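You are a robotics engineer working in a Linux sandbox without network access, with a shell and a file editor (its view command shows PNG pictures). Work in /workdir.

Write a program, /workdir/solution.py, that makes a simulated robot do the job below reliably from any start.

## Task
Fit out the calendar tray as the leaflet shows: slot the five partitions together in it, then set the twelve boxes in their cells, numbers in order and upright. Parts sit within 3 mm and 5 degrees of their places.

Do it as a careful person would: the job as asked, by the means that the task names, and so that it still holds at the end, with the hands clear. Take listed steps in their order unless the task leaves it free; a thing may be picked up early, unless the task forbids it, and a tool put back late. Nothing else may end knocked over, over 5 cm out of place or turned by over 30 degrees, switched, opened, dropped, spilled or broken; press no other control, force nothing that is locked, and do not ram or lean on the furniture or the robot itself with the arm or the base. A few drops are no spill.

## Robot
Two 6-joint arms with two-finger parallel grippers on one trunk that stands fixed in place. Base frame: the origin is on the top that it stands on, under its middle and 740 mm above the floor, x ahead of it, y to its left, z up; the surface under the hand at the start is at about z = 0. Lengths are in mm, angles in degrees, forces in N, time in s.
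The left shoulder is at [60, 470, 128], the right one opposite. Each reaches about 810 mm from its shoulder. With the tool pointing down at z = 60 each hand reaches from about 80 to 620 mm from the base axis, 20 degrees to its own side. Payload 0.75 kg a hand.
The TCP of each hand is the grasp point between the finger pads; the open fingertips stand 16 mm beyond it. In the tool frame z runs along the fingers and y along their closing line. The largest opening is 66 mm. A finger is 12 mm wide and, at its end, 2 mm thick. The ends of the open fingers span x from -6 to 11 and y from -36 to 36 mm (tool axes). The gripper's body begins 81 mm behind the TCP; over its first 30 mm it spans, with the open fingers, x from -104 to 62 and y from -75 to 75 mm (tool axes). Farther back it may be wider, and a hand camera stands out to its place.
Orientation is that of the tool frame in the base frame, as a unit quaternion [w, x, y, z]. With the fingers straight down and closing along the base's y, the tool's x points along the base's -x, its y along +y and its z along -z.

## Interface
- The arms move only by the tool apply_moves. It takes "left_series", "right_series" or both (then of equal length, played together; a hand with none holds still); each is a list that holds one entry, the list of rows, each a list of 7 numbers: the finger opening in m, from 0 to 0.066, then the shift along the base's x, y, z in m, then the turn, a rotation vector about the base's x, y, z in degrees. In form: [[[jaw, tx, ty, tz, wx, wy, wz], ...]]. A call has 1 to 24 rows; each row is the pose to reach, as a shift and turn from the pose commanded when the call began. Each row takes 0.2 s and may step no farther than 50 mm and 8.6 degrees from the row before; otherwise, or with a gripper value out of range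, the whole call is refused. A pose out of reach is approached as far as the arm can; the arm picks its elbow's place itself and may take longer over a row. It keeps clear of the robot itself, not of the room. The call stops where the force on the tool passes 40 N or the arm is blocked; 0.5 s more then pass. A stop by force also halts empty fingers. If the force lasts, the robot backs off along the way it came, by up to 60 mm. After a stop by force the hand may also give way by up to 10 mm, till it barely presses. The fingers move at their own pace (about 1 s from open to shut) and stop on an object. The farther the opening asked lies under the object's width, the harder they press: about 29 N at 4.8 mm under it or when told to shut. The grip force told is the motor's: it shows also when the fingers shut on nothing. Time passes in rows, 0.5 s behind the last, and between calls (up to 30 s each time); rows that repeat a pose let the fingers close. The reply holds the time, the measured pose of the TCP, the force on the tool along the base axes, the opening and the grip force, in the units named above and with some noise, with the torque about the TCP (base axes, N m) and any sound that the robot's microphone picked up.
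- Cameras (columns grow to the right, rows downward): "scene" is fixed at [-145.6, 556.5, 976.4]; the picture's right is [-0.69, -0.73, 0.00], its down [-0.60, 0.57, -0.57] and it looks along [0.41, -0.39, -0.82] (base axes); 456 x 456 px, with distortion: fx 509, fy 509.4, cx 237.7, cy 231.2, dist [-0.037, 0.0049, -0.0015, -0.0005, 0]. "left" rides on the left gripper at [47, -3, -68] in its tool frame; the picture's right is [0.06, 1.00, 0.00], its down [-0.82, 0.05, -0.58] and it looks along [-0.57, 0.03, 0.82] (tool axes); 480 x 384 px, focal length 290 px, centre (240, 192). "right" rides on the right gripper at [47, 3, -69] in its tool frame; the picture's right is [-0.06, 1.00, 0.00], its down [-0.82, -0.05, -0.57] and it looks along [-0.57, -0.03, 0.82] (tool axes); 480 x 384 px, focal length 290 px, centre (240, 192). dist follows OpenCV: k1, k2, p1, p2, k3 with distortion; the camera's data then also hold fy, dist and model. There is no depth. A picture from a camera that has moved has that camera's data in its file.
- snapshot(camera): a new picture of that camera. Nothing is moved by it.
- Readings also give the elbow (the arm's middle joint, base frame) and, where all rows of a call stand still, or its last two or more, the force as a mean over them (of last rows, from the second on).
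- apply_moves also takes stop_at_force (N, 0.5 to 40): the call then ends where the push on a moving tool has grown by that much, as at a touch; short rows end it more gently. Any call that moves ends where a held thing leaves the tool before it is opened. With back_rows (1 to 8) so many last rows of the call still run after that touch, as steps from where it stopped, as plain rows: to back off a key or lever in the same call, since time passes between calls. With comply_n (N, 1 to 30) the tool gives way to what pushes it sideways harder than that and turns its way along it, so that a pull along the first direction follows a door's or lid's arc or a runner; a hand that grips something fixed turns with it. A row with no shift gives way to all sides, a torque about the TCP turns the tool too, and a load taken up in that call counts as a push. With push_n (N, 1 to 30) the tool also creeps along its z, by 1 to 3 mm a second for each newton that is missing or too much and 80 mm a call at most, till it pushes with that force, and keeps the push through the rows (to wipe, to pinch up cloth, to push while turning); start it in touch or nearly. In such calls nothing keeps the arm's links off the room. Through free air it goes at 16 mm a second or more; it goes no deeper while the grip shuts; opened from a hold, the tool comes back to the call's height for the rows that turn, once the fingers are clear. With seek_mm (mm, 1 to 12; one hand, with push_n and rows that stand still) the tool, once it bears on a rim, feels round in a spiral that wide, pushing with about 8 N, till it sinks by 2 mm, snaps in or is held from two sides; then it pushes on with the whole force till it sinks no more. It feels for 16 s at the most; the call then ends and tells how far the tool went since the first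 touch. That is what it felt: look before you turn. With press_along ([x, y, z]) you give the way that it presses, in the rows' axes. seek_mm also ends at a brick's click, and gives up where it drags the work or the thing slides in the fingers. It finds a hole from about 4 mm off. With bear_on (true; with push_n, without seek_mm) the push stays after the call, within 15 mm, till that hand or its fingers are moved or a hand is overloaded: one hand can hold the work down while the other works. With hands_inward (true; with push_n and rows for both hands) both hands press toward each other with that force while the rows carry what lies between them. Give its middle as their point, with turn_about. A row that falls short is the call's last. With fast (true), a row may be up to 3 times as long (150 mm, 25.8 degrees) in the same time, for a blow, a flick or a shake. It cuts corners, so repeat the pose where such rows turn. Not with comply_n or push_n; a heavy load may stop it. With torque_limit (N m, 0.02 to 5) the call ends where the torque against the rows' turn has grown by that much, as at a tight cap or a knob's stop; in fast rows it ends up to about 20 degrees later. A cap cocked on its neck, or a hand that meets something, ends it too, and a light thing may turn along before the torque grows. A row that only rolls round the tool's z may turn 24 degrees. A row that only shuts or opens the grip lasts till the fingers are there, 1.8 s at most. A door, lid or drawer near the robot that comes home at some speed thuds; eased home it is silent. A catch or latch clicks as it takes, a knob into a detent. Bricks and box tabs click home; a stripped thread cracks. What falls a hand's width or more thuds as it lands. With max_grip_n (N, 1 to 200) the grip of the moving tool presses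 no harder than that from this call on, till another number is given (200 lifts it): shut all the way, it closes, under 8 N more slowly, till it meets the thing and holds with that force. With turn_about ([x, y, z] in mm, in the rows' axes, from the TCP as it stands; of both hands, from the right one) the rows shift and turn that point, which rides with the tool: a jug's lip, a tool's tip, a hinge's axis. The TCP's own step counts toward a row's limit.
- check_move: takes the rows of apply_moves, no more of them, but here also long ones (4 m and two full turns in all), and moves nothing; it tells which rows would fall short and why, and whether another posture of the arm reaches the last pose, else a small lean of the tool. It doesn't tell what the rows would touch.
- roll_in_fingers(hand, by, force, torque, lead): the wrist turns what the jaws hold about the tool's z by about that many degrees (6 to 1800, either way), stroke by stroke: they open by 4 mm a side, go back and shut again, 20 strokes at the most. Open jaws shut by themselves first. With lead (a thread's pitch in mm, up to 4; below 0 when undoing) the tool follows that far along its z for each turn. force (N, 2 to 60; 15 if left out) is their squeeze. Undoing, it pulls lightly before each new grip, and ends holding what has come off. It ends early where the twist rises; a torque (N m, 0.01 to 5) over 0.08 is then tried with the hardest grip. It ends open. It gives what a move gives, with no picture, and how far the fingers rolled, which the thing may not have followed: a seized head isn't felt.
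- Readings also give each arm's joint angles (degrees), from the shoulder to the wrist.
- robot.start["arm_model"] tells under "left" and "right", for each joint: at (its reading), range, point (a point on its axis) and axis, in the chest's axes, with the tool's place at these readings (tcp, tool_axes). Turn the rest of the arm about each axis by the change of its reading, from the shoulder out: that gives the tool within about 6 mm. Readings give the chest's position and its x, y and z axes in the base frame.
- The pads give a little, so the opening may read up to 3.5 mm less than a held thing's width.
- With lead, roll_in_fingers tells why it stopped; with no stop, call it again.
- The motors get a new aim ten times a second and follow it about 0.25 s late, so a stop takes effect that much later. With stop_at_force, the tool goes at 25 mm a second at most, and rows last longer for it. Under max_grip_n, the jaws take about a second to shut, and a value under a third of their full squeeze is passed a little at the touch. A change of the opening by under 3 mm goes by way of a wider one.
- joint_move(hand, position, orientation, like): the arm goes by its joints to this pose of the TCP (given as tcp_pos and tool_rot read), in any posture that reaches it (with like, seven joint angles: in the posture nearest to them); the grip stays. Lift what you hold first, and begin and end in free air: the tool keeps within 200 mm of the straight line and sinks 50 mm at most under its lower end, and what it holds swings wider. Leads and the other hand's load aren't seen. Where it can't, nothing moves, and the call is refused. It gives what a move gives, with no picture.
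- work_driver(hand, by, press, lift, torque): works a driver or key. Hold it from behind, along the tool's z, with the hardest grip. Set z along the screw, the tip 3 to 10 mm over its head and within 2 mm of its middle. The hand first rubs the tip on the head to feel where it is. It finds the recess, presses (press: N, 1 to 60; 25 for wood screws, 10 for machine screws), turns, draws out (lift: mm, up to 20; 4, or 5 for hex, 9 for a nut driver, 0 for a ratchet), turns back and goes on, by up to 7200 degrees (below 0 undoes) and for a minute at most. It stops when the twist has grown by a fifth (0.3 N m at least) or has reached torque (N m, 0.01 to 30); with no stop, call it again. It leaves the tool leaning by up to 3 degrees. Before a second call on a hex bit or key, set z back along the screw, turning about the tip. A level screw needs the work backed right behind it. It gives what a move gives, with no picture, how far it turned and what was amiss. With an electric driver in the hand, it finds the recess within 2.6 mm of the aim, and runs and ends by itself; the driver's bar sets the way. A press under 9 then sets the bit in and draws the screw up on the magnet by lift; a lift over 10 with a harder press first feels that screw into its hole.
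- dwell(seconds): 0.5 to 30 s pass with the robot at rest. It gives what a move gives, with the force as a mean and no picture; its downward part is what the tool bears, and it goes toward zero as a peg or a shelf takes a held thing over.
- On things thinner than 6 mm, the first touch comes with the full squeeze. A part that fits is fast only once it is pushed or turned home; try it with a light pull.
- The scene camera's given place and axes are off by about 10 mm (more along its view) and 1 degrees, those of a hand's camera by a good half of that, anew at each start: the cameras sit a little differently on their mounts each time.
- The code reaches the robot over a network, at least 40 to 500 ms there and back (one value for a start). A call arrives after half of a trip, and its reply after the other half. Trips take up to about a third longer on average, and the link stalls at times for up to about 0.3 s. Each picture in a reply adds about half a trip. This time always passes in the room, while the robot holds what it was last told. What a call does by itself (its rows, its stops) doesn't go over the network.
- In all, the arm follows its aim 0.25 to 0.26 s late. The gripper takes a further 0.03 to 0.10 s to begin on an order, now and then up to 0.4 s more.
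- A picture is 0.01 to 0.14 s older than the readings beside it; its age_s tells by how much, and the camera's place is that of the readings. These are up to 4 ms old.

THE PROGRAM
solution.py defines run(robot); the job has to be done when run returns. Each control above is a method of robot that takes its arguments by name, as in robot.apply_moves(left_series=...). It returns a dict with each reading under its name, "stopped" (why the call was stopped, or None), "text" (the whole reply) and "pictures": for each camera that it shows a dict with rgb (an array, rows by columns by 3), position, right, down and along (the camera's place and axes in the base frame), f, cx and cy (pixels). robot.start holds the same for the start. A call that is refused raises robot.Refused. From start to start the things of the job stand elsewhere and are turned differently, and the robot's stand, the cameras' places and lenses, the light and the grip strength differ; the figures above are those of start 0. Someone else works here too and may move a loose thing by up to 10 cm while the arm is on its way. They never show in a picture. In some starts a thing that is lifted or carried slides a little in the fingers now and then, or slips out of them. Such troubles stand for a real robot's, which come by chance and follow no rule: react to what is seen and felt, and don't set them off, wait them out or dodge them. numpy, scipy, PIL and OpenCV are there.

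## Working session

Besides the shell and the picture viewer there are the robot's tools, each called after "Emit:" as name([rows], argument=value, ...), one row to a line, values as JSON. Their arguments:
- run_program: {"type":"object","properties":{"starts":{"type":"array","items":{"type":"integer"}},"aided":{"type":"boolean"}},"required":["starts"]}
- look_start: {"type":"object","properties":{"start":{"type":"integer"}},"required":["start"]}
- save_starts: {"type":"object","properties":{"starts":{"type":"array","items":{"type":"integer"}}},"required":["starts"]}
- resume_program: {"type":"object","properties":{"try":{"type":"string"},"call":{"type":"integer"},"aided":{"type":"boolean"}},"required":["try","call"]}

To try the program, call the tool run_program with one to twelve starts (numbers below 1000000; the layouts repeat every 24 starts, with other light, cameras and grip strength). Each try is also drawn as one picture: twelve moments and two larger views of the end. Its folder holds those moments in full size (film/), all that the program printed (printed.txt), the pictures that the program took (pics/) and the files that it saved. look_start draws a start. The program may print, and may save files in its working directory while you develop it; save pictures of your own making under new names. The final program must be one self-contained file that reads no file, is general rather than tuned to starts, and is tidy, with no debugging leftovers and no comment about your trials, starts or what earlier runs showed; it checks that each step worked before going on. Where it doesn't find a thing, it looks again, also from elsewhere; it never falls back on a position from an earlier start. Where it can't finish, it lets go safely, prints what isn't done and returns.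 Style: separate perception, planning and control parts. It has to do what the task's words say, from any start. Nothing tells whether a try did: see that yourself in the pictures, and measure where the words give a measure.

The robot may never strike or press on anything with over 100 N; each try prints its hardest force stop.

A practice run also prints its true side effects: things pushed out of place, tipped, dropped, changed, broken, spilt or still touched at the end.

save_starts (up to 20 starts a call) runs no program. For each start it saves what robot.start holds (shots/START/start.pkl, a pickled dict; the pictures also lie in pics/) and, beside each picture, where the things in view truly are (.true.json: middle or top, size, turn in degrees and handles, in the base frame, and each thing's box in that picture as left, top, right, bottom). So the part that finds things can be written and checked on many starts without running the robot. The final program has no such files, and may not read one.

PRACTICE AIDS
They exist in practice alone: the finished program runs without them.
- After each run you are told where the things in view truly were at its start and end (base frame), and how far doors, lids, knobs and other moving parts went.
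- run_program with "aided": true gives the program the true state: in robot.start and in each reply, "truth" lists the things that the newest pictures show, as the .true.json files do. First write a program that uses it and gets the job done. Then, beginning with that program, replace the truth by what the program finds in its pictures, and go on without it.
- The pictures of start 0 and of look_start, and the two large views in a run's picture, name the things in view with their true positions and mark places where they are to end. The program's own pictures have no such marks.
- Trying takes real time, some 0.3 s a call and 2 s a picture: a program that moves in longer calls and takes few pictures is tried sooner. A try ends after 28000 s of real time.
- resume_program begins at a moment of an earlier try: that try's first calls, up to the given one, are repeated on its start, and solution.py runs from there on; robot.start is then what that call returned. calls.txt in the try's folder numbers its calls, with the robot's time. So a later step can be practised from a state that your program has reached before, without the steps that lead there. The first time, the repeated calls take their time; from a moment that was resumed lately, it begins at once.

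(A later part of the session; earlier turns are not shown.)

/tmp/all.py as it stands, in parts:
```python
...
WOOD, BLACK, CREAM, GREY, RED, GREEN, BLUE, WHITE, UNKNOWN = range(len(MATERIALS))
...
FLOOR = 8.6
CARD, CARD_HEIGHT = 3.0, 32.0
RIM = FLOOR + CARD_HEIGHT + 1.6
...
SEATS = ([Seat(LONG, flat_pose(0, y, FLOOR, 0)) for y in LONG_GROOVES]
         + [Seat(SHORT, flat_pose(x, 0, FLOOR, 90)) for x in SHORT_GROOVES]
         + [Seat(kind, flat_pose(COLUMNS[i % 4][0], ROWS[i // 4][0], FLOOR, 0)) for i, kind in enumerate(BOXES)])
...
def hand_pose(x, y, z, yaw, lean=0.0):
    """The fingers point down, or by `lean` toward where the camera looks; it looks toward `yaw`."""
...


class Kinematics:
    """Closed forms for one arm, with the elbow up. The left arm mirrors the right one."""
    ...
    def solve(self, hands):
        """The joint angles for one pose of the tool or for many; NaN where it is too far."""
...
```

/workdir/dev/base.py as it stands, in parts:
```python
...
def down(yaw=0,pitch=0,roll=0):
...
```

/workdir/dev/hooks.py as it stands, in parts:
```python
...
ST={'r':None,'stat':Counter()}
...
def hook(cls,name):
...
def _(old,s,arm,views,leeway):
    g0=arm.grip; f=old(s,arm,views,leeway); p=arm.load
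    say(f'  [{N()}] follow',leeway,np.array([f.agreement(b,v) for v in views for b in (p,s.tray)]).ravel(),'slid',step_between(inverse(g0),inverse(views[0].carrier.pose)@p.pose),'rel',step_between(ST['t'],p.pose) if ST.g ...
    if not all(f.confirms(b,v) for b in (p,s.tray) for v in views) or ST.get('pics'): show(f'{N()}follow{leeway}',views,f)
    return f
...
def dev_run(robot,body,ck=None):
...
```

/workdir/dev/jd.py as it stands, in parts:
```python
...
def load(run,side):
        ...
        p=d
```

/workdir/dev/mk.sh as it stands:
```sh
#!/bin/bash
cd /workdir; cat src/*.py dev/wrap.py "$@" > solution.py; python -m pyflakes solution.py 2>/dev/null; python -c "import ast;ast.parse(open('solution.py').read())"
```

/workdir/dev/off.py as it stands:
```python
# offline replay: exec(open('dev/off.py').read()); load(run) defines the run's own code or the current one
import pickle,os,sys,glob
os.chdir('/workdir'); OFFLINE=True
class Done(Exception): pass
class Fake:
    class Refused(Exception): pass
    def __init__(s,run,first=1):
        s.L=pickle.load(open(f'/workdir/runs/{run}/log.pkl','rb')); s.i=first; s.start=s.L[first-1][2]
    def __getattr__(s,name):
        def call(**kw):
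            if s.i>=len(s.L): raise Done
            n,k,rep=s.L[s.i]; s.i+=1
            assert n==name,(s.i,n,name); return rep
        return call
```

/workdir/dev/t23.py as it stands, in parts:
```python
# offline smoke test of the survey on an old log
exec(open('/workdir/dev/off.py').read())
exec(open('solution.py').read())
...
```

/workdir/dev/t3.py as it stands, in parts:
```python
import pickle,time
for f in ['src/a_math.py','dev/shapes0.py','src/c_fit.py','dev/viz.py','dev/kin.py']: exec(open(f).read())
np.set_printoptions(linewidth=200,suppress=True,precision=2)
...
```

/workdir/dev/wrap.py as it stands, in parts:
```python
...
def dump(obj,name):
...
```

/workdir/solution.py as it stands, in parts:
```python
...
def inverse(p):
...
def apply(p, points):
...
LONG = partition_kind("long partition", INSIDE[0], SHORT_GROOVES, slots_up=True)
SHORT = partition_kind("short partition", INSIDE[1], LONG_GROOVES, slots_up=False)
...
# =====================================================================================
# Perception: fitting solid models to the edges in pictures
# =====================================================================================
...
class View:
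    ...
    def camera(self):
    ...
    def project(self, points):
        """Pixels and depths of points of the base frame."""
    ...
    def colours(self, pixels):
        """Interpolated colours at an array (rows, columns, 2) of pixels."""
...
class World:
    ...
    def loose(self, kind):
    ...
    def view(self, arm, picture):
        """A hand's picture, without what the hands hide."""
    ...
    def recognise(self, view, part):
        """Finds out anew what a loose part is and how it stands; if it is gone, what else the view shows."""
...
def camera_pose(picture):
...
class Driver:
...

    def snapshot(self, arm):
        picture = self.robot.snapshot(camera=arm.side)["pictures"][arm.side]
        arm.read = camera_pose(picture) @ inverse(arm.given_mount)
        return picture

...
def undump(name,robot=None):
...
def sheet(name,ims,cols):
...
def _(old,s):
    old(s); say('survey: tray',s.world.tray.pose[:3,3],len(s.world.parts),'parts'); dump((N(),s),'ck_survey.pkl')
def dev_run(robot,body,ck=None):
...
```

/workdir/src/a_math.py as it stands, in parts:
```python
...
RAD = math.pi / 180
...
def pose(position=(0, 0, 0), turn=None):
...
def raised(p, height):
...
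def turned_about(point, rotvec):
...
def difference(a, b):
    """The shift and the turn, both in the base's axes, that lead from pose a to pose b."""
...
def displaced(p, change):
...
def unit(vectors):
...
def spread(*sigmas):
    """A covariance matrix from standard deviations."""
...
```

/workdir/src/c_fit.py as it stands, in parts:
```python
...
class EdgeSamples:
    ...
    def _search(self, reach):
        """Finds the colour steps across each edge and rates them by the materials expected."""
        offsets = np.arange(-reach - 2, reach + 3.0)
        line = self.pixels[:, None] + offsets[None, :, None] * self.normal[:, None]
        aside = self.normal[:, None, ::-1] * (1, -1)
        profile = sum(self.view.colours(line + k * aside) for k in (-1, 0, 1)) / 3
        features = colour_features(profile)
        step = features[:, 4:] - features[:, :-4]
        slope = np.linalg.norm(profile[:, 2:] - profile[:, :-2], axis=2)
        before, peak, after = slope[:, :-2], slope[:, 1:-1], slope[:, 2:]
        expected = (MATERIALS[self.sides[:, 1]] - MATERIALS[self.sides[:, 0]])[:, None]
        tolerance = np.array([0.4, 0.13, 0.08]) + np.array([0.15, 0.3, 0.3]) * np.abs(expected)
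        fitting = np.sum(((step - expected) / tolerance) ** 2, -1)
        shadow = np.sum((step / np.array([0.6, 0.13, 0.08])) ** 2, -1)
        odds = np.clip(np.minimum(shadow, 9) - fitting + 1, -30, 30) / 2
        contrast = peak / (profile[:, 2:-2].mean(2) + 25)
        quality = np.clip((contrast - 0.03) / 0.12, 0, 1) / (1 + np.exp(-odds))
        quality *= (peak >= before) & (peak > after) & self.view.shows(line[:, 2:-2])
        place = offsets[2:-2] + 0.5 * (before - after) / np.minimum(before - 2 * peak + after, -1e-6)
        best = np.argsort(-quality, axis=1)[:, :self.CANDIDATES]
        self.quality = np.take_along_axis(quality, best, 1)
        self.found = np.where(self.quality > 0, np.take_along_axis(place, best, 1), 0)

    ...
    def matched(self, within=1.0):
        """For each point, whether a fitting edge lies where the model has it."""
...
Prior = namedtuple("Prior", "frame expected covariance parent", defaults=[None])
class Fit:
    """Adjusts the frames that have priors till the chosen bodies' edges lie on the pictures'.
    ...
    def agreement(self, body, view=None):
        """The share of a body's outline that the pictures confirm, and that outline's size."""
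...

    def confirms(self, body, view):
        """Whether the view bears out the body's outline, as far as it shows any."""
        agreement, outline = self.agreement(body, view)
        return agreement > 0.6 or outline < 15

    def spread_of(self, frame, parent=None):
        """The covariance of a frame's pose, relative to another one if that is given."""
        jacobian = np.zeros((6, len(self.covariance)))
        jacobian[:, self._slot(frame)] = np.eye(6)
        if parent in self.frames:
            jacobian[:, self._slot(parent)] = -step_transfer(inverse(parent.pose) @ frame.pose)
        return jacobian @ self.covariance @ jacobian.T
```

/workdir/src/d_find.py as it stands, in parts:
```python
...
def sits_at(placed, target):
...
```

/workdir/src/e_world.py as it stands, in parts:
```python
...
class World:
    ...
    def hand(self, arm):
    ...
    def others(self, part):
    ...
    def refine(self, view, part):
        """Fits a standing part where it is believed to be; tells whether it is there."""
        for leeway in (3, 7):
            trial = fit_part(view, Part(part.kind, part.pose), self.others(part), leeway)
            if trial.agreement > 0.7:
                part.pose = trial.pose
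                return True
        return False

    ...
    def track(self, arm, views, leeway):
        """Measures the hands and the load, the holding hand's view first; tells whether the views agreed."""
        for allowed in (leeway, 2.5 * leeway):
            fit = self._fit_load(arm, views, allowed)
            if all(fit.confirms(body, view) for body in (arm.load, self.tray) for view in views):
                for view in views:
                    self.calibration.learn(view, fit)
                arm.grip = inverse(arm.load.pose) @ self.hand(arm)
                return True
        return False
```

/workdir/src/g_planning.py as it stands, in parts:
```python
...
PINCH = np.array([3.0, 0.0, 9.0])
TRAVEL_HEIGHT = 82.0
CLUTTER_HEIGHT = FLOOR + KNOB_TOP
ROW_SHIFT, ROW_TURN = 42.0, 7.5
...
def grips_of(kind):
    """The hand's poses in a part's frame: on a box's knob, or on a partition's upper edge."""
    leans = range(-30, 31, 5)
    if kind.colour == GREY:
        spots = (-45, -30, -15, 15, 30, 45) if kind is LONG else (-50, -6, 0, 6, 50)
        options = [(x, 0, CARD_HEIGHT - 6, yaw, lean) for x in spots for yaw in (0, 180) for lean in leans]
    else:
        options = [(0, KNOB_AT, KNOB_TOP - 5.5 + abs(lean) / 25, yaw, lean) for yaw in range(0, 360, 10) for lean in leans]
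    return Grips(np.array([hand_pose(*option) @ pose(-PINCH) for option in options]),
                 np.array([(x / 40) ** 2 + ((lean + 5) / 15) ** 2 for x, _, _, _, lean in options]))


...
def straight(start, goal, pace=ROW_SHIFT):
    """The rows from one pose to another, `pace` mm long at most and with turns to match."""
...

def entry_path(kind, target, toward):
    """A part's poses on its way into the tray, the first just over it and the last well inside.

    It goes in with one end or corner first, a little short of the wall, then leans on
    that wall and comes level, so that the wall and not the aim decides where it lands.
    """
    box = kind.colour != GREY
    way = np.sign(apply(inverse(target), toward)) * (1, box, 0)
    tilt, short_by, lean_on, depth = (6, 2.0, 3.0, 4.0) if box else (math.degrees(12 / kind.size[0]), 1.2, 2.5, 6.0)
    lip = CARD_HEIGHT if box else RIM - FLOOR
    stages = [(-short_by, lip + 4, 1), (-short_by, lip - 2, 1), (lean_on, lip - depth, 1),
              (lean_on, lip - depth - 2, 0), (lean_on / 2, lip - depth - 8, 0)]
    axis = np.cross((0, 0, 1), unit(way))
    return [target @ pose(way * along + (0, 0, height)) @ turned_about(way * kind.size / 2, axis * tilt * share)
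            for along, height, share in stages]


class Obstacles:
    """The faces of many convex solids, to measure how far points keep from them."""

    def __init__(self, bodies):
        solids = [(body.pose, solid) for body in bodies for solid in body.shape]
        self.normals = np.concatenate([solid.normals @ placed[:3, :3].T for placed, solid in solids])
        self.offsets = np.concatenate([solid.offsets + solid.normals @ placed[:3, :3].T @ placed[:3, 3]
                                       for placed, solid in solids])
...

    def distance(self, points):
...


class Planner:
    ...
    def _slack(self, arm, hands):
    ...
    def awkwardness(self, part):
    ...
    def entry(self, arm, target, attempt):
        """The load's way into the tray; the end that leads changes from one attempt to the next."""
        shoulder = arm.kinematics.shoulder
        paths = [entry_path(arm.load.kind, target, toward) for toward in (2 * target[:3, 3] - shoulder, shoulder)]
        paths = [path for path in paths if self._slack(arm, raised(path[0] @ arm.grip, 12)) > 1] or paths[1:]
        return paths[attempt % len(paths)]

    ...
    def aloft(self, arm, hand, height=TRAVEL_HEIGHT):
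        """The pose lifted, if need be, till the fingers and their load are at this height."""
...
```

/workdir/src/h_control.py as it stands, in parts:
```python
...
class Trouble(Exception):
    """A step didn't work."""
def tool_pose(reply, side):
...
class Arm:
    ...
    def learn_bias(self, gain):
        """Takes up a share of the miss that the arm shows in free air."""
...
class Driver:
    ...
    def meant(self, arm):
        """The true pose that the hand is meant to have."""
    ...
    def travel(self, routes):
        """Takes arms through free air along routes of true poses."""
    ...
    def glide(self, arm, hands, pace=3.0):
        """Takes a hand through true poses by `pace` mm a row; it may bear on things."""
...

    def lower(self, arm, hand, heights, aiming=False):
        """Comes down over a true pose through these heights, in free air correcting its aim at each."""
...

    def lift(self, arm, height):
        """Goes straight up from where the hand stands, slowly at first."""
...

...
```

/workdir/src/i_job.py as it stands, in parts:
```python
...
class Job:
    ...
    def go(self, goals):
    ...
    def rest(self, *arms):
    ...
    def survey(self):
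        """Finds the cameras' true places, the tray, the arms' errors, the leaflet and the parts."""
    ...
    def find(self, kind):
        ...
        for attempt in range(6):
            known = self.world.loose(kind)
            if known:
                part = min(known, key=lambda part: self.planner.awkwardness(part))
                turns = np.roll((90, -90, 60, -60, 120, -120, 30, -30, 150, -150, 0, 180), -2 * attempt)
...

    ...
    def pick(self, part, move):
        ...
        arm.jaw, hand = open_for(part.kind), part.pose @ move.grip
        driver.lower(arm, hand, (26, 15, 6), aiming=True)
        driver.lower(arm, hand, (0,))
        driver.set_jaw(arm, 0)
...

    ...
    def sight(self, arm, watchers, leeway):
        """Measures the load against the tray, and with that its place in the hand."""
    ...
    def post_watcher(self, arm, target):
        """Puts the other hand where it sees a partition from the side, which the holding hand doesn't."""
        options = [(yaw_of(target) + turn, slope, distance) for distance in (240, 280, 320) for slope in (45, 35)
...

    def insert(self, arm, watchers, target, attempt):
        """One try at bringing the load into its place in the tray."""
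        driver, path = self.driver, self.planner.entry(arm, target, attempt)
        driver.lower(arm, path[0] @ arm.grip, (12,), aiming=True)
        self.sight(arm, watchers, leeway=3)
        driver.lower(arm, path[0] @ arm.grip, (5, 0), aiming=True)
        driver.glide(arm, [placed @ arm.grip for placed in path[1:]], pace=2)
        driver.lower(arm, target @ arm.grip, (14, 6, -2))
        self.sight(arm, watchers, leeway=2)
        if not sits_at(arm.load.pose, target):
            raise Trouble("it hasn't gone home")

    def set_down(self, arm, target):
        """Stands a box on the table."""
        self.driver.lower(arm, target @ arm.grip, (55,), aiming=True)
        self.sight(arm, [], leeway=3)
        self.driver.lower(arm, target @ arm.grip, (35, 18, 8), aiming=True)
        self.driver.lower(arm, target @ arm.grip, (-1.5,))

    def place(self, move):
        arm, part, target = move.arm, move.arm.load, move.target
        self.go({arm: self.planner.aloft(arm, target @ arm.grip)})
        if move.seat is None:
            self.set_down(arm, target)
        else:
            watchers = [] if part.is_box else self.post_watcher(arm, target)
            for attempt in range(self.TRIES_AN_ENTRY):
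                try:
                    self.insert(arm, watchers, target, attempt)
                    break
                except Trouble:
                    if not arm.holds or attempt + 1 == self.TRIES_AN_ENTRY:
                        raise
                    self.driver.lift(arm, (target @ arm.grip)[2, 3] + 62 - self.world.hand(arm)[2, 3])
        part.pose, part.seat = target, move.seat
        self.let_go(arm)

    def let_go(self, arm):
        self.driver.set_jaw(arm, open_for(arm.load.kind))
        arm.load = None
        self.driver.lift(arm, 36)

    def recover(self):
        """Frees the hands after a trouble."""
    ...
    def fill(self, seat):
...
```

```bash
cd /workdir; cat dev/scatter.py | head -30; grep -n "" dev/e6.py | head -30; python - <<'E'
import pickle,numpy as np
np.set_printoptions(linewidth=200,suppress=True,precision=2)
L=pickle.load(open('runs/015_start0/log.pkl','rb'))
for i in (74,75,76,77,78,89,90,91): print(i,L[i][2]['left_joint angles'],L[i][2]['left_tcp_pos'],L[i][2]['left_tool_rot'],L[i][2]['left_elbow'])
E
```

```text
import json,glob,cv2,numpy as np
im=np.full((800,1400,3),255,np.uint8)
P=lambda x,y:(int(700-y),int(740-x))
for k in (-1,1):
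    cv2.circle(im,P(60,470*k),585,(200,200,200),1); cv2.circle(im,P(60,470*k),8,(0,0,0),-1)
for x in range(0,701,100): cv2.line(im,P(x,-700),P(x,700),(235,235,235)); cv2.putText(im,str(x),P(x,690),0,.4,(0,0,0))
for y in range(-600,601,100): cv2.line(im,P(0,y),P(700,y),(235,235,235)); cv2.putText(im,str(y),P(-30,y),0,.4,(0,0,0))
W='one two three four five six seven eight nine ten eleven twelve'.split()
truth={}
for s in range(24):
    T={}
    for f in glob.glob(f'shots/{s}/pics/*.true.json'):
        for t in json.load(open(f))['things']: T[(t['name'],*t['centre'])]=t
    truth[s]=list(T.values())
    for t in T.values():
        x,y,_=t['centre']
        if 'box' in t['name']:
            n=W.index(t['name'].split()[1])+1
            cv2.putText(im,str(n),P(x-4,y+6),0,.4,[(0,0,255),(0,140,255),(0,160,0),(255,0,0)][(n-1)%4],1)
        else:
            a=np.radians(t['yaw']);d=np.array([np.cos(a),np.sin(a)])*t['size'][0]/2
            cv2.line(im,P(x-d[0],y-d[1]),P(x+d[0],y+d[1]),(190,190,190),1)
json.dump(truth,open('dev/truth.json','w'))
cv2.imwrite('view/a.png',im)
1:def show(name,views,fit=None,bodies=()):
2:    sheet(name+'.png',[draw(v,fit.samples if fit else (),bodies,scale=2) for v in views],len(views))
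3:_play=Driver._play
4:def play(s,paths,**kw):
5:    r=_play(s,paths,**kw)
6:    for a in paths: say(f'   [{s.robot.n}] {a.side[0]} at',a.read[:3,3],'miss',difference(a.meant,a.read),'F',np.round(s.robot.last[a.side+'_force']).astype(int),a.opening)
7:    return r
8:Driver._play=play
9:def pick(j,move,part):
10:    w,d,pl=j.world,j.driver,j.planner; arm=move.arm
11:    others=[b for b in w.bodies() if b is not part]; arm.jaw=66
12:    if not part.is_box:
13:        opts=[(yaw_of(part.pose)+b,sl,230) for sl in (55,65) for b in (90,-90,60,-60,120,-120)]
14:        j.go({arm:next(pl.viewpoint(arm,part.middle,opts))}); v=d.look(arm); p0=part.pose
15:        if part.seat is None: part.pose=identify(v,[Part(part.kind,part.pose@pose((x,0,0))) for x in (0,-15,15,-30,30)],others).pose
16:        fit_part(v,part,others,2); say('side look',step_between(p0,part.pose),part.agreement); show(f'{d.robot.n}side',[v],None,[part])
17:    j.go({arm:pl.aloft(arm,part.pose@move.grip)}); v=d.look(arm); p0=part.pose
18:    fit_part(v,part,others,3); say('hover look',step_between(p0,part.pose),part.agreement); show(f'{d.robot.n}hover',[v],None,[part])
19:    assert part.agreement>.5
20:    arm.jaw=open_for(part.kind)
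21:    goal=part.pose@move.grip
22:    d.home_in(arm,goal,(28,18,6)); d.glide(arm,[goal])
23:    d.set_jaw(arm,0)
24:    arm.load=part; arm.grip=inverse(part.pose)@w.hand(arm); part.seat=None
25:    d.glide(arm,[raised(goal,10)]); d.glide(arm,[raised(goal,36)],pace=6)
26:def sight(j,arm,other,target,leeway=3):
27:    w,d=j.world,j.driver; part=arm.load
28:    V=[d.look(a) for a in (arm,other) if a]; g0=arm.grip
29:    f=w.follow(arm,V,leeway)
30:    say('follow',np.array([f.agreement(b,v) for v in V for b in (part,w.tray)]).ravel(),*[step_between(w.hand(a),v.carrier.pose) for a,v in zip((arm,other),V)])
74 [55.0, 33.5, 0.0, 68.2, -3.8, 86.1, -33.2] [347.2, 82.2, 86.9] [-0.06, 0.697, 0.713, 0.045] [185.1, 295.0, 345.8]
75 [55.7, 37.1, 0.0, 66.9, -5.7, 86.5, -32.4] [348.9, 81.7, 63.2] [-0.079, 0.697, 0.71, 0.066] [189.2, 278.6, 334.1]
76 [55.7, 37.6, 0.0, 67.0, -5.7, 86.0, -32.3] [348.9, 81.4, 58.0] [-0.08, 0.696, 0.711, 0.066] [188.8, 281.2, 331.2]
77 [55.7, 38.0, 0.0, 67.5, -5.6, 85.0, -32.1] [349.0, 80.9, 51.5] [-0.079, 0.696, 0.711, 0.066] [190.2, 275.4, 328.7]
78 [55.7, 38.5, 0.0, 68.2, -5.7, 83.9, -32.1] [349.1, 80.7, 44.3] [-0.079, 0.697, 0.71, 0.066] [192.5, 276.7, 326.6]
89 [55.9, 37.6, 0.0, 67.0, -5.8, 86.1, -32.3] [348.2, 80.9, 58.5] [-0.08, 0.697, 0.709, 0.068] [188.6, 278.3, 329.2]
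90 [55.8, 38.0, 0.0, 68.1, -5.8, 84.7, -31.8] [347.9, 81.8, 49.2] [-0.081, 0.695, 0.711, 0.068] [188.9, 276.3, 328.9]
91 [55.8, 38.3, 0.0, 68.6, -5.8, 83.8, -31.7] [348.1, 81.5, 43.9] [-0.08, 0.695, 0.711, 0.068] [187.5, 278.3, 328.1]
```

```bash
cd /workdir; cat > dev/e9.py <<'E'
def body(j):
    a=j.arms[0]; r=ST['r']; j.rest(*j.arms); out={}
    P=hand_pose(348,80,150,-90,5)
    def series(name,rows,n):
        R=[]
        for k in range(n):
            rep=r.apply_moves(left_series=[[[.066,*(np.array(x[:3])/1000).tolist(),*x[3:]] for x in rows]]); R.append(tool_pose(rep,'left'))
            a.told=displaced(a.told,np.array(rows[-1],float))
        a.read=R[-1]; out[name]=(rows,R)
    def z(*v): return [[0,0,x,0,0,0] for x in v]
    for name,rows,n in [('z2',z(-2,-2),20),('z2x4',z(-.5,-1,-1.5,-2,-2),20),('z.3',z(-.3,-.3),24),('zero',z(0),12),('z2long',z(-2,-2,-2,-2,-2,-2,-2,-2),20),
                        ('x.5',[[.5,0,0,0,0,0]]*2,24),('y.5',[[0,.5,0,0,0,0]]*2,24),('-y.5',[[0,-.5,0,0,0,0]]*2,24),('z6',z(-3,-6,-6),10)]:
        j.driver.travel({a:straight(a.meant,raised(P,20))}); j.driver.glide(a,[P]); series(name,rows,n)
    pickle.dump(out,open('out.pkl','wb'))
def run(robot): dev_run(robot,body)
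E
dev/mk.sh dev/hooks.py dev/e9.py
```

```text
(no output)
```

Emit:
run_program(starts=[0])

```text
start 0: the program ran to its end; ended at 291 s after 197 calls; force stops 0; side effects: none; picture: runs/016_start0/film.png
truly, at the start (base frame, mm): long partition middle [440.0, 395.0, 21.0], turned -102.0 degrees; long partition middle [475.0, 388.0, 21.0], turned -102.0 degrees; short partition middle [401.0, -223.0, 21.0], turned -87.0 degrees; short partition middle [437.0, -221.0, 21.0], turned -87.0 degrees; short partition middle [473.0, -219.0, 21.0], turned -87.0 degrees; number one box middle [474.0, -67.0, 26.0], turned 38.0 degrees; number two box middle [245.0, 292.0, 26.0], turned 142.0 degrees; number three box middle [511.0, -353.0, 26.0], turned 52.0 degrees; number four box middle [226.0, -267.0, 26.0], turned 1.0 degrees; number five box middle [161.0, 117.0, 26.0], turned 85.0 degrees; number six box middle [302.0, -155.0, 26.0], turned -115.0 degrees; number seven box middle [461.0, 219.0, 26.0], turned 120.0 degrees; number eight box middle [485.0, 26.0, 26.0], turned 174.0 degrees; number nine box middle [131.0, -87.0, 26.0], turned -97.0 degrees; number ten box middle [232.0, 442.0, 26.0], turned -118.0 degrees; number eleven box middle [370.0, -355.0, 26.0], turned 74.0 degrees
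truly, at the end (base frame, mm): long partition middle [440.0, 395.0, 21.0], turned -102.0 degrees; long partition middle [475.0, 388.0, 21.0], turned -102.0 degrees; short partition middle [401.0, -223.0, 21.0], turned -87.0 degrees; short partition middle [437.0, -221.0, 21.0], turned -87.0 degrees; short partition middle [473.0, -219.0, 21.0], turned -87.0 degrees; number two box middle [245.0, 292.0, 26.0], turned 142.0 degrees; number three box middle [511.0, -353.0, 26.0], turned 52.0 degrees; number four box middle [226.0, -267.0, 26.0], turned 1.0 degrees; number five box middle [161.0, 117.0, 26.0], turned 85.0 degrees; number six box middle [302.0, -155.0, 26.0], turned -115.0 degrees; number seven box middle [461.0, 219.0, 26.0], turned 120.0 degrees; number eight box middle [485.0, 26.0, 26.0], turned 174.0 degrees; number nine box middle [131.0, -87.0, 26.0], turned -97.0 degrees; number ten box middle [232.0, 442.0, 26.0], turned -118.0 degrees; number eleven box middle [370.0, -355.0, 26.0], turned 74.0 degrees; number twelve box middle [69.0, 119.0, 26.0], turned 42.0 degrees
free 17 calls 197 cpu 1 {}
```

```bash
cd /workdir; cat > dev/t24.py <<'E'
exec(open('/workdir/dev/jd.py').read().split("def load")[0])
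st=pickle.load(open('shots/0/start.pkl','rb')); K=Kinematics(st['arm_model']['left'],st['chest position'])
out=pickle.load(open(sorted(glob.glob('runs/*/out.pkl'))[-1],'rb'))
for n,(rows,R) in out.items():
    R=np.array(R); D=np.array([difference(R[0],x) for x in R]); Q=K.solve(R); t=np.arange(len(R))
    f=lambda X:(X-np.vander(t,3)@np.polyfit(t,X,2)).std(0)
    print(n,'cart sd',f(D),'joint sd',f(Q))
    if n in('z2','z.3','zero','y.5'): print(np.diff(D[:,:3],axis=0).T.round(1))
    if n in('z2',): print(np.diff(Q,axis=0).T.round(2))
E
python dev/t24.py
```

```text
z2 cart sd [0.22 0.39 0.49 0.07 0.05 0.13] joint sd [0.04 0.07 0.14 0.08 0.09 0.18]
[[-0.2 -0.1  0.5 -0.2 -0.2  0.2 -0.4  0.5  0.   0.   0.3 -0.4 -0.3  0.3  0.3  0.5 -0.1 -0.2  0.4]
 [ 0.5  0.  -0.6  0.3  0.3 -0.3  0.6 -0.4  0.1  0.6 -0.3  0.6  0.5 -0.5 -0.5 -0.4 -0.1  0.6 -0.7]
 [-2.3 -1.5 -2.  -3.3 -2.5 -0.9 -2.6 -0.8 -2.7 -2.6 -0.5 -2.4 -2.7 -1.6 -1.5 -1.4 -2.2 -1.4 -2.5]]
[[-0.02  0.01  0.   -0.01 -0.    0.    0.04 -0.16 -0.01 -0.04 -0.   -0.01 -0.01  0.01  0.01 -0.01  0.02 -0.08  0.07]
 [-0.05  0.03  0.14  0.1  -0.    0.1   0.03  0.05  0.08 -0.    0.02  0.02 -0.01  0.18  0.18  0.11  0.1   0.01  0.2 ]
 [ 0.53  0.25  0.18  0.47  0.48  0.01  0.45  0.09  0.4   0.51  0.06  0.42  0.54  0.02  0.01  0.11  0.27  0.26  0.16]
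 [ 0.01  0.   -0.01  0.02 -0.    0.   -0.1   0.37  0.01  0.01 -0.01  0.02  0.01  0.    0.   -0.01  0.    0.14 -0.13]
 [-0.47 -0.27 -0.42 -0.46 -0.49 -0.11 -0.35 -0.28 -0.48 -0.5  -0.2  -0.33 -0.53 -0.2  -0.19 -0.33 -0.37 -0.16 -0.47]
 [-0.04 -0.   -0.01 -0.04  0.14 -0.    0.04 -0.73 -0.03 -0.07 -0.01 -0.04 -0.04 -0.   -0.   -0.02 -0.   -0.13  0.08]]
z2x4 cart sd [0.21 0.33 0.77 0.08 0.04 0.05] joint sd [0.02 0.05 0.16 0.05 0.15 0.07]
z.3 cart sd [0.08 0.1  0.25 0.06 0.04 0.03] joint sd [0.02 0.04 0.07 0.04 0.09 0.04]
[[-0.1  0.  -0.3  0.2 -0.1  0.1 -0.1  0.1 -0.1 -0.1 -0.1  0.2 -0.1  0.   0.   0.   0.1  0.  -0.1  0.   0.  -0.1  0. ]
 [ 0.1  0.1  0.  -0.2  0.1 -0.1  0.2 -0.1  0.1  0.2  0.1 -0.2  0.1  0.1  0.1  0.  -0.1  0.   0.2  0.   0.2  0.2 -0.2]
 [ 0.2  0.1  0.4  0.1  0.   0.1  0.  -0.3  0.   0.   0.   0.   0.   0.1  0.   0.1  0.  -0.2 -0.1 -0.2 -0.4 -0.1 -1.1]]
zero cart sd [0.12 0.09 0.08 0.03 0.04 0.02] joint sd [0.02 0.04 0.07 0.03 0.07 0.02]
[[-0.3  0.   0.   0.  -0.1  0.   0.2  0.   0.  -0.3  0. ]
 [ 0.   0.1  0.4  0.  -0.1  0.   0.2  0.   0.  -0.1  0. ]
 [-0.5 -0.4 -0.4 -0.3 -0.2 -0.3 -0.2 -0.2 -0.2 -0.4 -0.2]]
z2long cart sd [0.36 0.33 0.68 0.05 0.05 0.05] joint sd [0.01 0.07 0.16 0.01 0.09 0.05]
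x.5 cart sd [0.17 0.27 0.56 0.06 0.04 0.01] joint sd [0.03 0.08 0.11 0.04 0.1  0.04]
y.5 cart sd [0.41 0.28 0.33 0.03 0.   0.  ] joint sd [0.05 0.06 0.12 0.02 0.07 0.05]
[[-0.1 -0.4  0.  -0.1 -0.2  0.  -0.1  0.4 -0.5 -0.1 -0.5 -0.1  0.1  0.7  0.9  0.  -0.1 -0.1 -0.5  0.5 -0.1 -0.3  0.2]
 [ 0.2  1.   0.2  0.1  0.5  0.2  0.2  1.2  0.7  0.2  0.5  0.2  0.4  0.7  1.   0.2  0.1  0.3  0.9  1.2  0.2  0.7  0.4]
 [ 0.1 -0.9  0.   0.1  0.3  0.   0.1  0.5 -0.4  0.   0.3  0.   0.4  0.  -0.1  0.1  0.1 -0.6 -0.5  0.5  0.1 -0.1  0.1]]
-y.5 cart sd [0.33 0.48 0.63 0.04 0.06 0.02] joint sd [0.05 0.07 0.19 0.04 0.12 0.06]
z6 cart sd [0.28 0.25 0.56 0.06 0.06 0.1 ] joint sd [0.03 0.05 0.1  0.05 0.06 0.13]
```

```bash
cd /workdir; cat > dev/t25.py <<'E'
exec(open('/workdir/dev/jd.py').read().split("def load")[0])
run=sorted(glob.glob('runs/*/out.pkl'))[-1]
out=pickle.load(open(run,'rb'))
for n in ('z2','z2x4','z2long'):
    R=np.array(out[n][1]); P=R[:,:3,3]; rad=unit([288,-390,0]); tan=np.array([-rad[1],rad[0],0]); t=np.arange(len(P))
    print(n,'z',(P[:,2]+2*t-P[0,2]).round(1)); print('   r',((P-P[0])@rad).round(1)); print('   t',((P-P[0])@tan).round(1))
L=pickle.load(open(run.replace('out','log'),'rb'))
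idx=[i for i,(n,k,r) in enumerate(L) if 'left_series' in k and len(k['left_series'][0])==8 and abs(k['left_series'][0][0][3]+.002)<1e-9]
print(np.array([L[i][2]['left_force'] for i in idx]).T.round(1)); print(np.diff([L[i][2]['time_s'] for i in idx]))
print(L[idx[3]][2]['text'])
E
python dev/t25.py
```

```text
z2 z [ 0.  -0.3  0.2  0.2 -1.1 -1.6 -0.5 -1.1  0.1 -0.6 -1.2  0.3 -0.1 -0.8 -0.4  0.1  0.7  0.5  1.1  0.6]
   r [ 0.  -0.5 -0.6  0.2 -0.2 -0.5 -0.2 -0.9 -0.3 -0.3 -0.8 -0.4 -1.1 -1.7 -1.1 -0.5  0.1  0.1 -0.5  0.3]
   t [0.  0.1 0.1 0.1 0.1 0.1 0.1 0.2 0.3 0.4 0.7 0.8 0.8 0.9 0.8 0.8 0.9 0.8 1.  0.9]
z2x4 z [ 0.   0.2  0.6 -0.1  1.5  1.8  1.2  0.8  2.   0.4  0.3  0.2 -0.7  0.9  0.  -0.6  0.2  0.4  1.9  1.2]
   r [ 0.  -0.8 -0.5 -1.  -0.5 -0.3 -0.1 -0.3  0.1 -0.6  0.1 -0.3 -1.  -1.  -1.1 -1.2 -1.7 -1.1 -1.  -1. ]
   t [ 0.   0.2  0.1  0.1 -0.   0.1 -0.1  0.1  0.   0.1  0.   0.1  0.1  0.1 -0.   0.3  0.2  0.3  0.1  0.4]
z2long z [ 0.  -1.  -0.8 -0.8 -0.8 -1.2 -1.9 -2.6 -2.3 -1.  -0.8  0.3 -0.7 -0.4 -0.5 -1.1 -1.1 -1.5 -1.7 -0.8]
   r [ 0.   0.2  0.8  0.8  1.2  0.5  0.2 -0.6 -0.3 -0.4  0.2  0.4  0.8  0.6  1.3  0.5  1.   0.6  0.3  0.5]
   t [0.  0.5 0.7 0.9 0.9 1.2 1.2 1.2 1.2 1.5 1.5 1.8 2.  1.9 1.9 1.9 1.9 1.8 1.6 1.4]
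[[ 1.3  0.2  0.3  0.7  0.8  0.9  2.1  0.1  1.2  0.8  0.9  0.1  0.4  0.9  0.5  1.2  0.9  1.3 -0.1  0.4]
 [ 0.1 -0.7 -0.1 -1.1 -1.6 -1.5 -1.6 -0.6 -1.9 -1.1 -1.  -1.5 -1.6 -0.8 -0.8 -1.3 -0.2 -0.6  0.7  0.2]
 [ 3.3  2.9  2.3  3.1  3.2  2.5  2.2  1.7  2.9  2.8  2.8  3.3  2.6  2.8  2.5  3.   2.7  3.   2.6  2.5]]
[2.4 2.5 2.4 2.4 2.4 2.4 2.4 2.4 2.4 2.5 2.4 2.4 2.4 2.4 2.3 2.5 2.4 2.4 2.4]
time_s: 136.1
left_tcp_pos: [349.1, 78.6, 140.7]
left_tool_rot: [0.03, 0.706, 0.706, -0.031]
left_force: [0.7, -1.1, 3.1]
left_mean force: [1.04, -1.33, 3.17]
left_torque: [0.12, 0.12, -0.01]
left_opening: 65.9
left_finger_force: 0.0
left_joint angles: [52.3, 23.8, 0.0, 73.7, 3.1, 78.7, -38.3]
left_elbow: [168.5, 331.4, 378.4]
right_tcp_pos: [247.6, -350.3, 238.4]
right_tool_rot: [0.003, -0.002, 1.0, 0.0]
right_force: [0.1, 0.7, -0.1]
right_mean force: [0.06, -0.01, 0.03]
right_torque: [0.0, 0.04, -0.01]
right_opening: 66.0
right_finger_force: 0.1
right_joint angles: [32.7, -26.1, 0.0, 113.3, -0.2, 92.4, 32.4]
right_elbow: [-7.0, -512.3, 422.6]
left joints allow a turn about the tool's z of: [130.0, -210.0]
chest position: [-0.1, 0.0, 128.1]
chest axes: [[1.0, 0.0, 0.0], [0.0, 1.0, 0.0], [0.0, 0.0, 1.0]]
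```

```bash
cd /workdir; cat > dev/t26.py <<'E'
exec(open('/workdir/dev/off.py').read())
exec(open('solution.py').read())
L=pickle.load(open('runs/015_start4/log.pkl','rb')); ims=[]
for ck,kind,first in (('ck_survey',LONG,44),('ck1',SHORT,144)):
    n,j=undump(f'runs/015_start4/{ck}.pkl',None); w=j.world
    i=next(i for i in range(n+1,n+9) if L[i][0]=='snapshot'); side=L[i][1]['camera']; a=[a for a in j.arms if a.side==side][0]
    pic=L[i][2]['pictures'][side]; a.read=camera_pose(pic)@inverse(a.given_mount); a.opening=66; v=w.view(a,pic)
    p=min(w.loose(kind),key=lambda p:np.linalg.norm(p.middle-v.camera[:3,3])); w.recognise(v,p)
    g=np.mgrid[0:200,0:800][::-1].transpose(1,2,0)*.3; P=np.dstack([g[...,0]-120,0*g[...,0]-1.5*np.sign((inverse(p.pose)@v.camera)[1,3])*-1,45-g[...,1]])
    im=np.ascontiguousarray(v.colours(v.project(apply(p.pose,P))[0])[:,:,::-1]).astype(np.uint8)
    for x in range(-100,101,20): cv2.putText(im,str(x),(int((x+120)/.3)-8,12),0,.4,(255,0,0)); cv2.line(im,(int((x+120)/.3),14),(int((x+120)/.3),24),(255,0,0))
    for z in (0,10,20,32): cv2.putText(im,str(z),(0,int((45-z)/.3)+4),0,.4,(255,0,0))
    ims+=[im]
sheet('view/a.png',ims,1)
E
python dev/t26.py
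```

```text
Traceback (most recent call last):
  File "/workdir/dev/t26.py", line 8, in <module>
    p=min(w.loose(kind),key=lambda p:np.linalg.norm(p.middle-v.camera[:3,3])); w.recognise(v,p)
                                                                               ~~~~~~~~~~~^^^^^
  File "<string>", line 1732, in <lambda>
  File "<string>", line 1752, in _
  File "<string>", line 1729, in N
AttributeError: 'NoneType' object has no attribute 'n'
```

View /workdir/view/a.png

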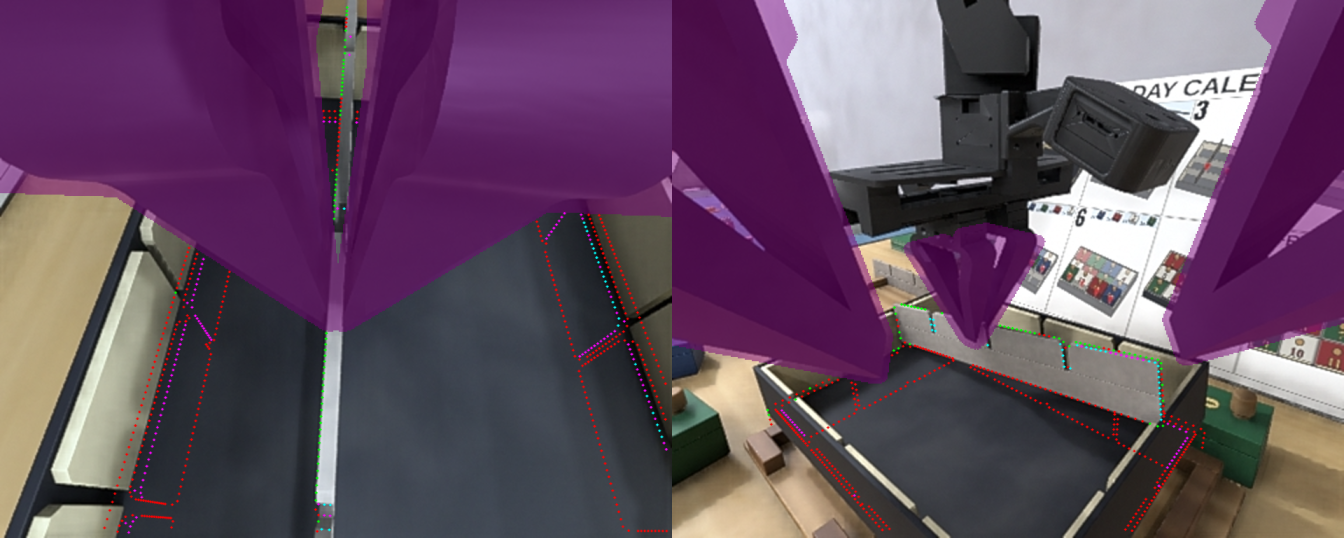

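```bash
cd /workdir; cat >> dev/off.py <<'E'
def plain():
    "the current sources with the dev helpers but no hooks"
    exec(''.join(open(f).read() for f in sorted(glob.glob('/workdir/src/*.py')))+open('/workdir/dev/wrap.py').read(),globals())
E
sed -i "s/^exec(open('solution.py').read())/plain()/" dev/t26.py; python dev/t26.py && python -c "
import cv2; print(cv2.imread('view/a.png').shape)"
```

```text
(400, 800, 3)
```

View /workdir/view/a.png

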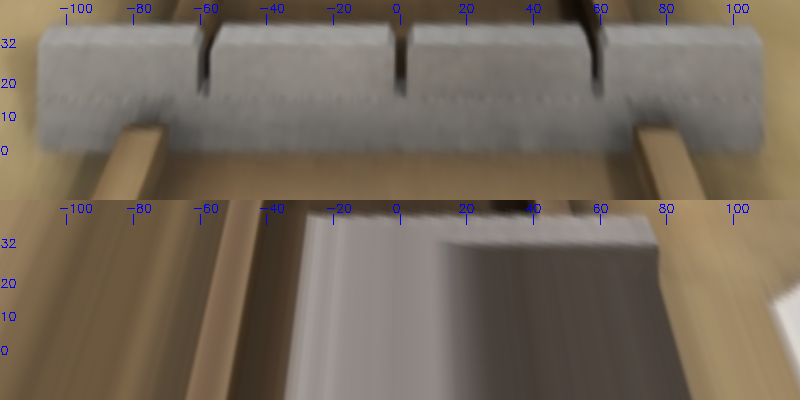

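```bash
cd /workdir; cat >> dev/off.py <<'E'
def view_at(L,i,j,opening=66):
    side=L[i][1]['camera']; a=[a for a in j.arms if a.side==side][0]
    pic=L[i][2]['pictures'][side]; a.read=camera_pose(pic)@inverse(a.given_mount); a.opening=opening; return j.world.view(a,pic)
E
cat > dev/t27.py <<'E'
exec(open('/workdir/dev/off.py').read()); plain()
L=pickle.load(open('runs/015_start6/log.pkl','rb')); n,j=undump('runs/015_start6/ck_survey.pkl',None); w=j.world
p=min(w.loose(LONG),key=lambda p:p.pose[0,3]); w.recognise(view_at(L,47,j),p); v=view_at(L,49,j)
f=Fit([(v,p,[p,*w.others(p)])],[Prior(p,p.pose,spread(4.5,3,2,.5,.5,1))]).run(15); s=f.samples[0]; print(f.agreement(p))
for e in np.unique(s.edge):
    m=s.edge==e; 
    if m.sum()>3:
        k=np.flatnonzero(m)[m.sum()//2]; line=s.pixels[k]+np.arange(-4,5)[:,None]*s.normal[k]
        print(e,m.sum(),s.sides[k],s.matched()[m].mean().round(2),s.found[k].round(1),s.quality[k].round(2),v.colours(line[None])[0].astype(int).tolist())
print(v.tint,[ (q.kind.name,q.pose[:2,3].round(),round(q.agreement,2),round(q.merit)) for q in w.parts if not q.is_box or q.agreement<.8], len(w.parts))
E
python dev/t27.py
```

```text
(np.float64(0.6470248769028889), np.float64(116.92731501427144))
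15 19 [3 0] 0.89 [-0.1 -0.  -0.  -0. ] [0.98 0.   0.   0.  ] [[163, 152, 134], [161, 152, 139], [162, 153, 141], [160, 149, 136], [139, 124, 105], [126, 106, 79], [128, 104, 72], [130, 105, 70], [129, 104, 69]]
20 19 [0 3] 1.0 [-0.1 -0.  -0.  -0. ] [0.99 0.   0.   0.  ] [[172, 144, 97], [171, 143, 97], [170, 142, 98], [167, 142, 103], [168, 150, 120], [165, 152, 132], [162, 152, 138], [162, 153, 141], [161, 151, 139]]
30 27 [3 0] 0.0 [3.9 0.2 0.  0. ] [0.09 0.06 0.   0.  ] [[162, 153, 141], [162, 153, 142], [164, 156, 145], [159, 151, 140], [112, 104, 94], [54, 45, 36], [37, 26, 17], [38, 27, 17], [38, 27, 17]]
36 27 [0 3] 1.0 [0.1 0.  0.  0. ] [0.98 0.   0.   0.  ] [[122, 95, 65], [121, 94, 65], [120, 94, 66], [121, 97, 72], [138, 119, 99], [164, 151, 136], [163, 153, 141], [161, 153, 141], [163, 154, 143]]
48 13 [3 0] 0.0 [4.3 0.  0.  0. ] [0.3  0.08 0.   0.  ] [[160, 152, 142], [160, 152, 141], [163, 155, 144], [155, 147, 137], [100, 92, 82], [51, 40, 31], [40, 28, 18], [42, 29, 18], [39, 27, 16]]
54 13 [0 3] 1.0 [ 0.  -2.7  0.   0. ] [0.98 0.26 0.   0.  ] [[131, 103, 73], [128, 101, 72], [122, 96, 69], [120, 98, 74], [143, 127, 108], [165, 154, 139], [163, 155, 143], [161, 153, 143], [160, 152, 142]]
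[-0.04 -0.05 -0.  ] [('short partition', array([ 338., -291.]), np.float64(0.94), 570), ('short partition', array([ 373., -286.]), np.float64(0.86), 892), ('long partition', array([448., 281.]), np.float64(0.97), 1998), ('long partition', array([483., 282.]), np.float64(0.88), 2054), ('short partition', array([ 409., -283.]), np.float64(0.83), 1230), ('long partition', array([ 726., -195.]), np.float64(0.57), 1438)] 18
```

```bash
cd /workdir; cat > dev/ed.py <<'E'
def sub(f,a,b):
    f='/workdir/'+f; s=open(f).read(); assert s.count(a)==1,(f,a,s.count(a)); open(f,'w').write(s.replace(a,b))
def between(f,a,b,new):
    f='/workdir/'+f; s=open(f).read(); i=s.index(a); k=s.index(b,i) if b else len(s); open(f,'w').write(s[:i]+new+s[k:])
E
python - <<'E'
exec(open('/workdir/dev/ed.py').read())
sub('src/c_fit.py','''        fitting = np.sum(((step - expected) / tolerance) ** 2, -1)
''','''        misfit = ((step - expected) / tolerance) ** 2
        shaded = ((self.sides == WOOD) @ (1, -1))[:, None] * (step - expected)[..., 0] > 0
        fitting = np.where(shaded, np.minimum(misfit[..., 0], 5), misfit[..., 0]) + misfit[..., 1:].sum(-1)
''')
between('src/c_fit.py','    def confirms(','    def spread_of','''    def confirms(self, body, view, share):
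        """Whether the view bears out this share of the body's outline, as far as it shows any."""
        agreement, outline = self.agreement(body, view)
        return agreement > share or outline < 15

''')
sub('src/e_world.py','fit.confirms(body, view) for body in (arm.load, self.tray) for view in views','fit.confirms(arm.load, view, 0.55) and fit.confirms(self.tray, view, 0.4) for view in views')
sub('src/e_world.py','if trial.agreement > 0.7:','if trial.agreement > (0.7 if part.is_box else 0.6):')
sub('dev/hooks.py','f.confirms(b,v) for b','f.confirms(b,v,.55 if b is p else .4) for b')
between('src/g_planning.py','def entry_path','class Obstacles','''def entry_path(kind, target, toward):
    """A part's poses on its way into the tray, the first just over it and the last well inside.

    It goes in with one end or corner first, a little short of the wall. The wrist alone then
    swings it to that wall, so that the wall and not the aim decides where the rest comes down.
    """
    box = kind.colour != GREY
    way = np.sign(apply(inverse(target), toward)) * (1, box, 0)
    lip, rise, first, short_by, lean_on = (CARD_HEIGHT, 4, 1.5, 1.0, 1.5) if box else (RIM - FLOOR, 10, 3, 1.0, 1.2)
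    tilt = np.cross((0, 0, 1), way * rise / kind.size) / RAD
    swung = tilt - np.cross((0, 0, 1), way * (short_by + lean_on) / WRIST_TO_LOAD) / RAD
    stages = [(-short_by, -6, tilt), (-short_by, first, tilt), (lean_on, first + 2, swung), (lean_on, 12, swung),
              (0, 14, np.zeros(3))]
    return [target @ pose(way * along + (0, 0, lip - depth)) @ turned_about(way * kind.size / 2, turn)
            for along, depth, turn in stages]


''')
sub('src/g_planning.py','TRAVEL_HEIGHT = 82.0\n','TRAVEL_HEIGHT, WRIST_TO_LOAD = 82.0, 220.0\n')
sub('src/g_planning.py','(x, 0, CARD_HEIGHT - 6, yaw, lean)','(x, 0, CARD_HEIGHT - (13 if kind is SHORT and abs(x) > 20 else 17), yaw, lean)\n                  ')
sub('src/g_planning.py','''                   for x in spots''','''                   for x in spots''') if 0 else None
sub('src/g_planning.py','for toward in (2 * target[:3, 3] - shoulder, shoulder)]','for toward in (shoulder, 2 * target[:3, 3] - shoulder)]')
sub('src/g_planning.py','''        paths = [path for path in paths if self._slack(arm, raised(path[0] @ arm.grip, 12)) > 1] or paths[1:]
''','''        paths = [path for path in paths if self._slack(arm, raised(path[0] @ arm.grip, 40)) > 1] or paths[:1]
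''')
between('src/h_control.py','    def lower(','    def lift(','''    def lower(self, arm, hand, heights):
        """Comes straight down over a true pose through these heights, as long as nothing is in the way."""
        for height in heights:
            self.glide(arm, [raised(hand, height)])
            self.check_lag(arm)

    def home_in(self, arm, hand, heights):
        """Comes down over a true pose in free air and corrects its aim at these heights.

        Each step ends straight down, so that the joints' friction is the same as on the way ahead.
        """
        for height in heights:
            self.glide(arm, [raised(hand, height + 5), raised(hand, height)])
            self.check_lag(arm)
            arm.learn_bias(0.5)

    def check_lag(self, arm):
        if arm.read[2, 3] - arm.meant[2, 3] > self.BLOCKED_LAG:
            raise Trouble("something is in the way")

''')
sub('src/i_job.py','driver.lower(arm, hand, (26, 15, 6), aiming=True)','driver.home_in(arm, hand, (28, 17, 7) if part.is_box else (40, 29))')
sub('src/i_job.py','driver.lower(arm, hand, (0,))','driver.lower(arm, hand, (0,) if part.is_box else (14, 0))')
between('src/i_job.py','    def insert(','    def let_go','''    def insert(self, arm, watchers, target, attempt):
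        """One try at bringing the load into its place in the tray."""
        driver, path = self.driver, self.planner.entry(arm, target, attempt)
        driver.home_in(arm, path[0] @ arm.grip, (20,))
        self.sight(arm, watchers, leeway=3)
        driver.home_in(arm, path[0] @ arm.grip, (10, 0))
        driver.glide(arm, [placed @ arm.grip for placed in path[1:]], pace=2)
        driver.check_lag(arm)
        driver.lower(arm, target @ arm.grip, (8, -1))
        self.sight(arm, watchers, leeway=2)
        if not sits_at(arm.load.pose, target):
            raise Trouble("it hasn't gone home")

    def set_down(self, arm, target):
        """Stands a box on the table."""
        self.driver.home_in(arm, target @ arm.grip, (55,))
        self.sight(arm, [], leeway=3)
        self.driver.home_in(arm, target @ arm.grip, (35, 12))
        self.driver.lower(arm, target @ arm.grip, (-2,))

    def place(self, move):
        arm, part, target = move.arm, move.arm.load, move.target
        above = target if move.seat is None else raised(self.planner.entry(arm, target, 0)[0], 30)
        self.go({arm: self.planner.aloft(arm, above @ arm.grip)})
        if move.seat is None:
            self.set_down(arm, target)
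        else:
            watchers = self.post_watcher(arm, target)
            for attempt in range(self.TRIES_AN_ENTRY):
                try:
                    self.insert(arm, watchers, target, attempt)
                    break
                except Trouble:
                    if not arm.holds or attempt + 1 == self.TRIES_AN_ENTRY:
                        raise
                    self.driver.lift(arm, (target @ arm.grip)[2, 3] + 70 - self.world.hand(arm)[2, 3])
        part.pose, part.seat = target, move.seat
        self.let_go(arm)

''')
sub('src/i_job.py','"""Puts the other hand where it sees a partition from the side, which the holding hand doesn\'t."""','"""Puts the other hand where it sees the load from the side, which the holding hand doesn\'t."""')
sub('src/i_job.py','known = self.world.loose(kind)\n','known = [part for part in self.world.loose(kind) if self.planner.awkwardness(part) < np.inf]\n')
sub('src/i_job.py','key=lambda part: self.planner.awkwardness(part))','key=self.planner.awkwardness)')
E
grep -n "options = \[(x, 0" -A2 src/g_planning.py
cat > dev/e10.py <<'E'
# repeats every insertion with both leading ends
@hook(Job,'insert')
def _(old,s,arm,watchers,target,attempt):
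    if attempt==0:
        for k in (0,1,0,1) if not arm.load.is_box else (1,0,1):
            try: old(s,arm,watchers,target,k)
            except Trouble:
                if not arm.holds: raise
            s.driver.lift(arm,(target@arm.grip)[2,3]+70-s.world.hand(arm)[2,3])
    old(s,arm,watchers,target,attempt)
def body(j):
    j.survey()
    for seat in SEATS[:9]:
        for k in range(3):
            try: j.fill(seat); break
            except Trouble: j.recover()
def run(robot): dev_run(robot,body)
E
dev/mk.sh dev/hooks.py dev/e10.py
```

```text
26:        options = [(x, 0, CARD_HEIGHT - (13 if kind is SHORT and abs(x) > 20 else 17), yaw, lean)
27-                   for x in spots for yaw in (0, 180) for lean in leans]
28-    else:
```

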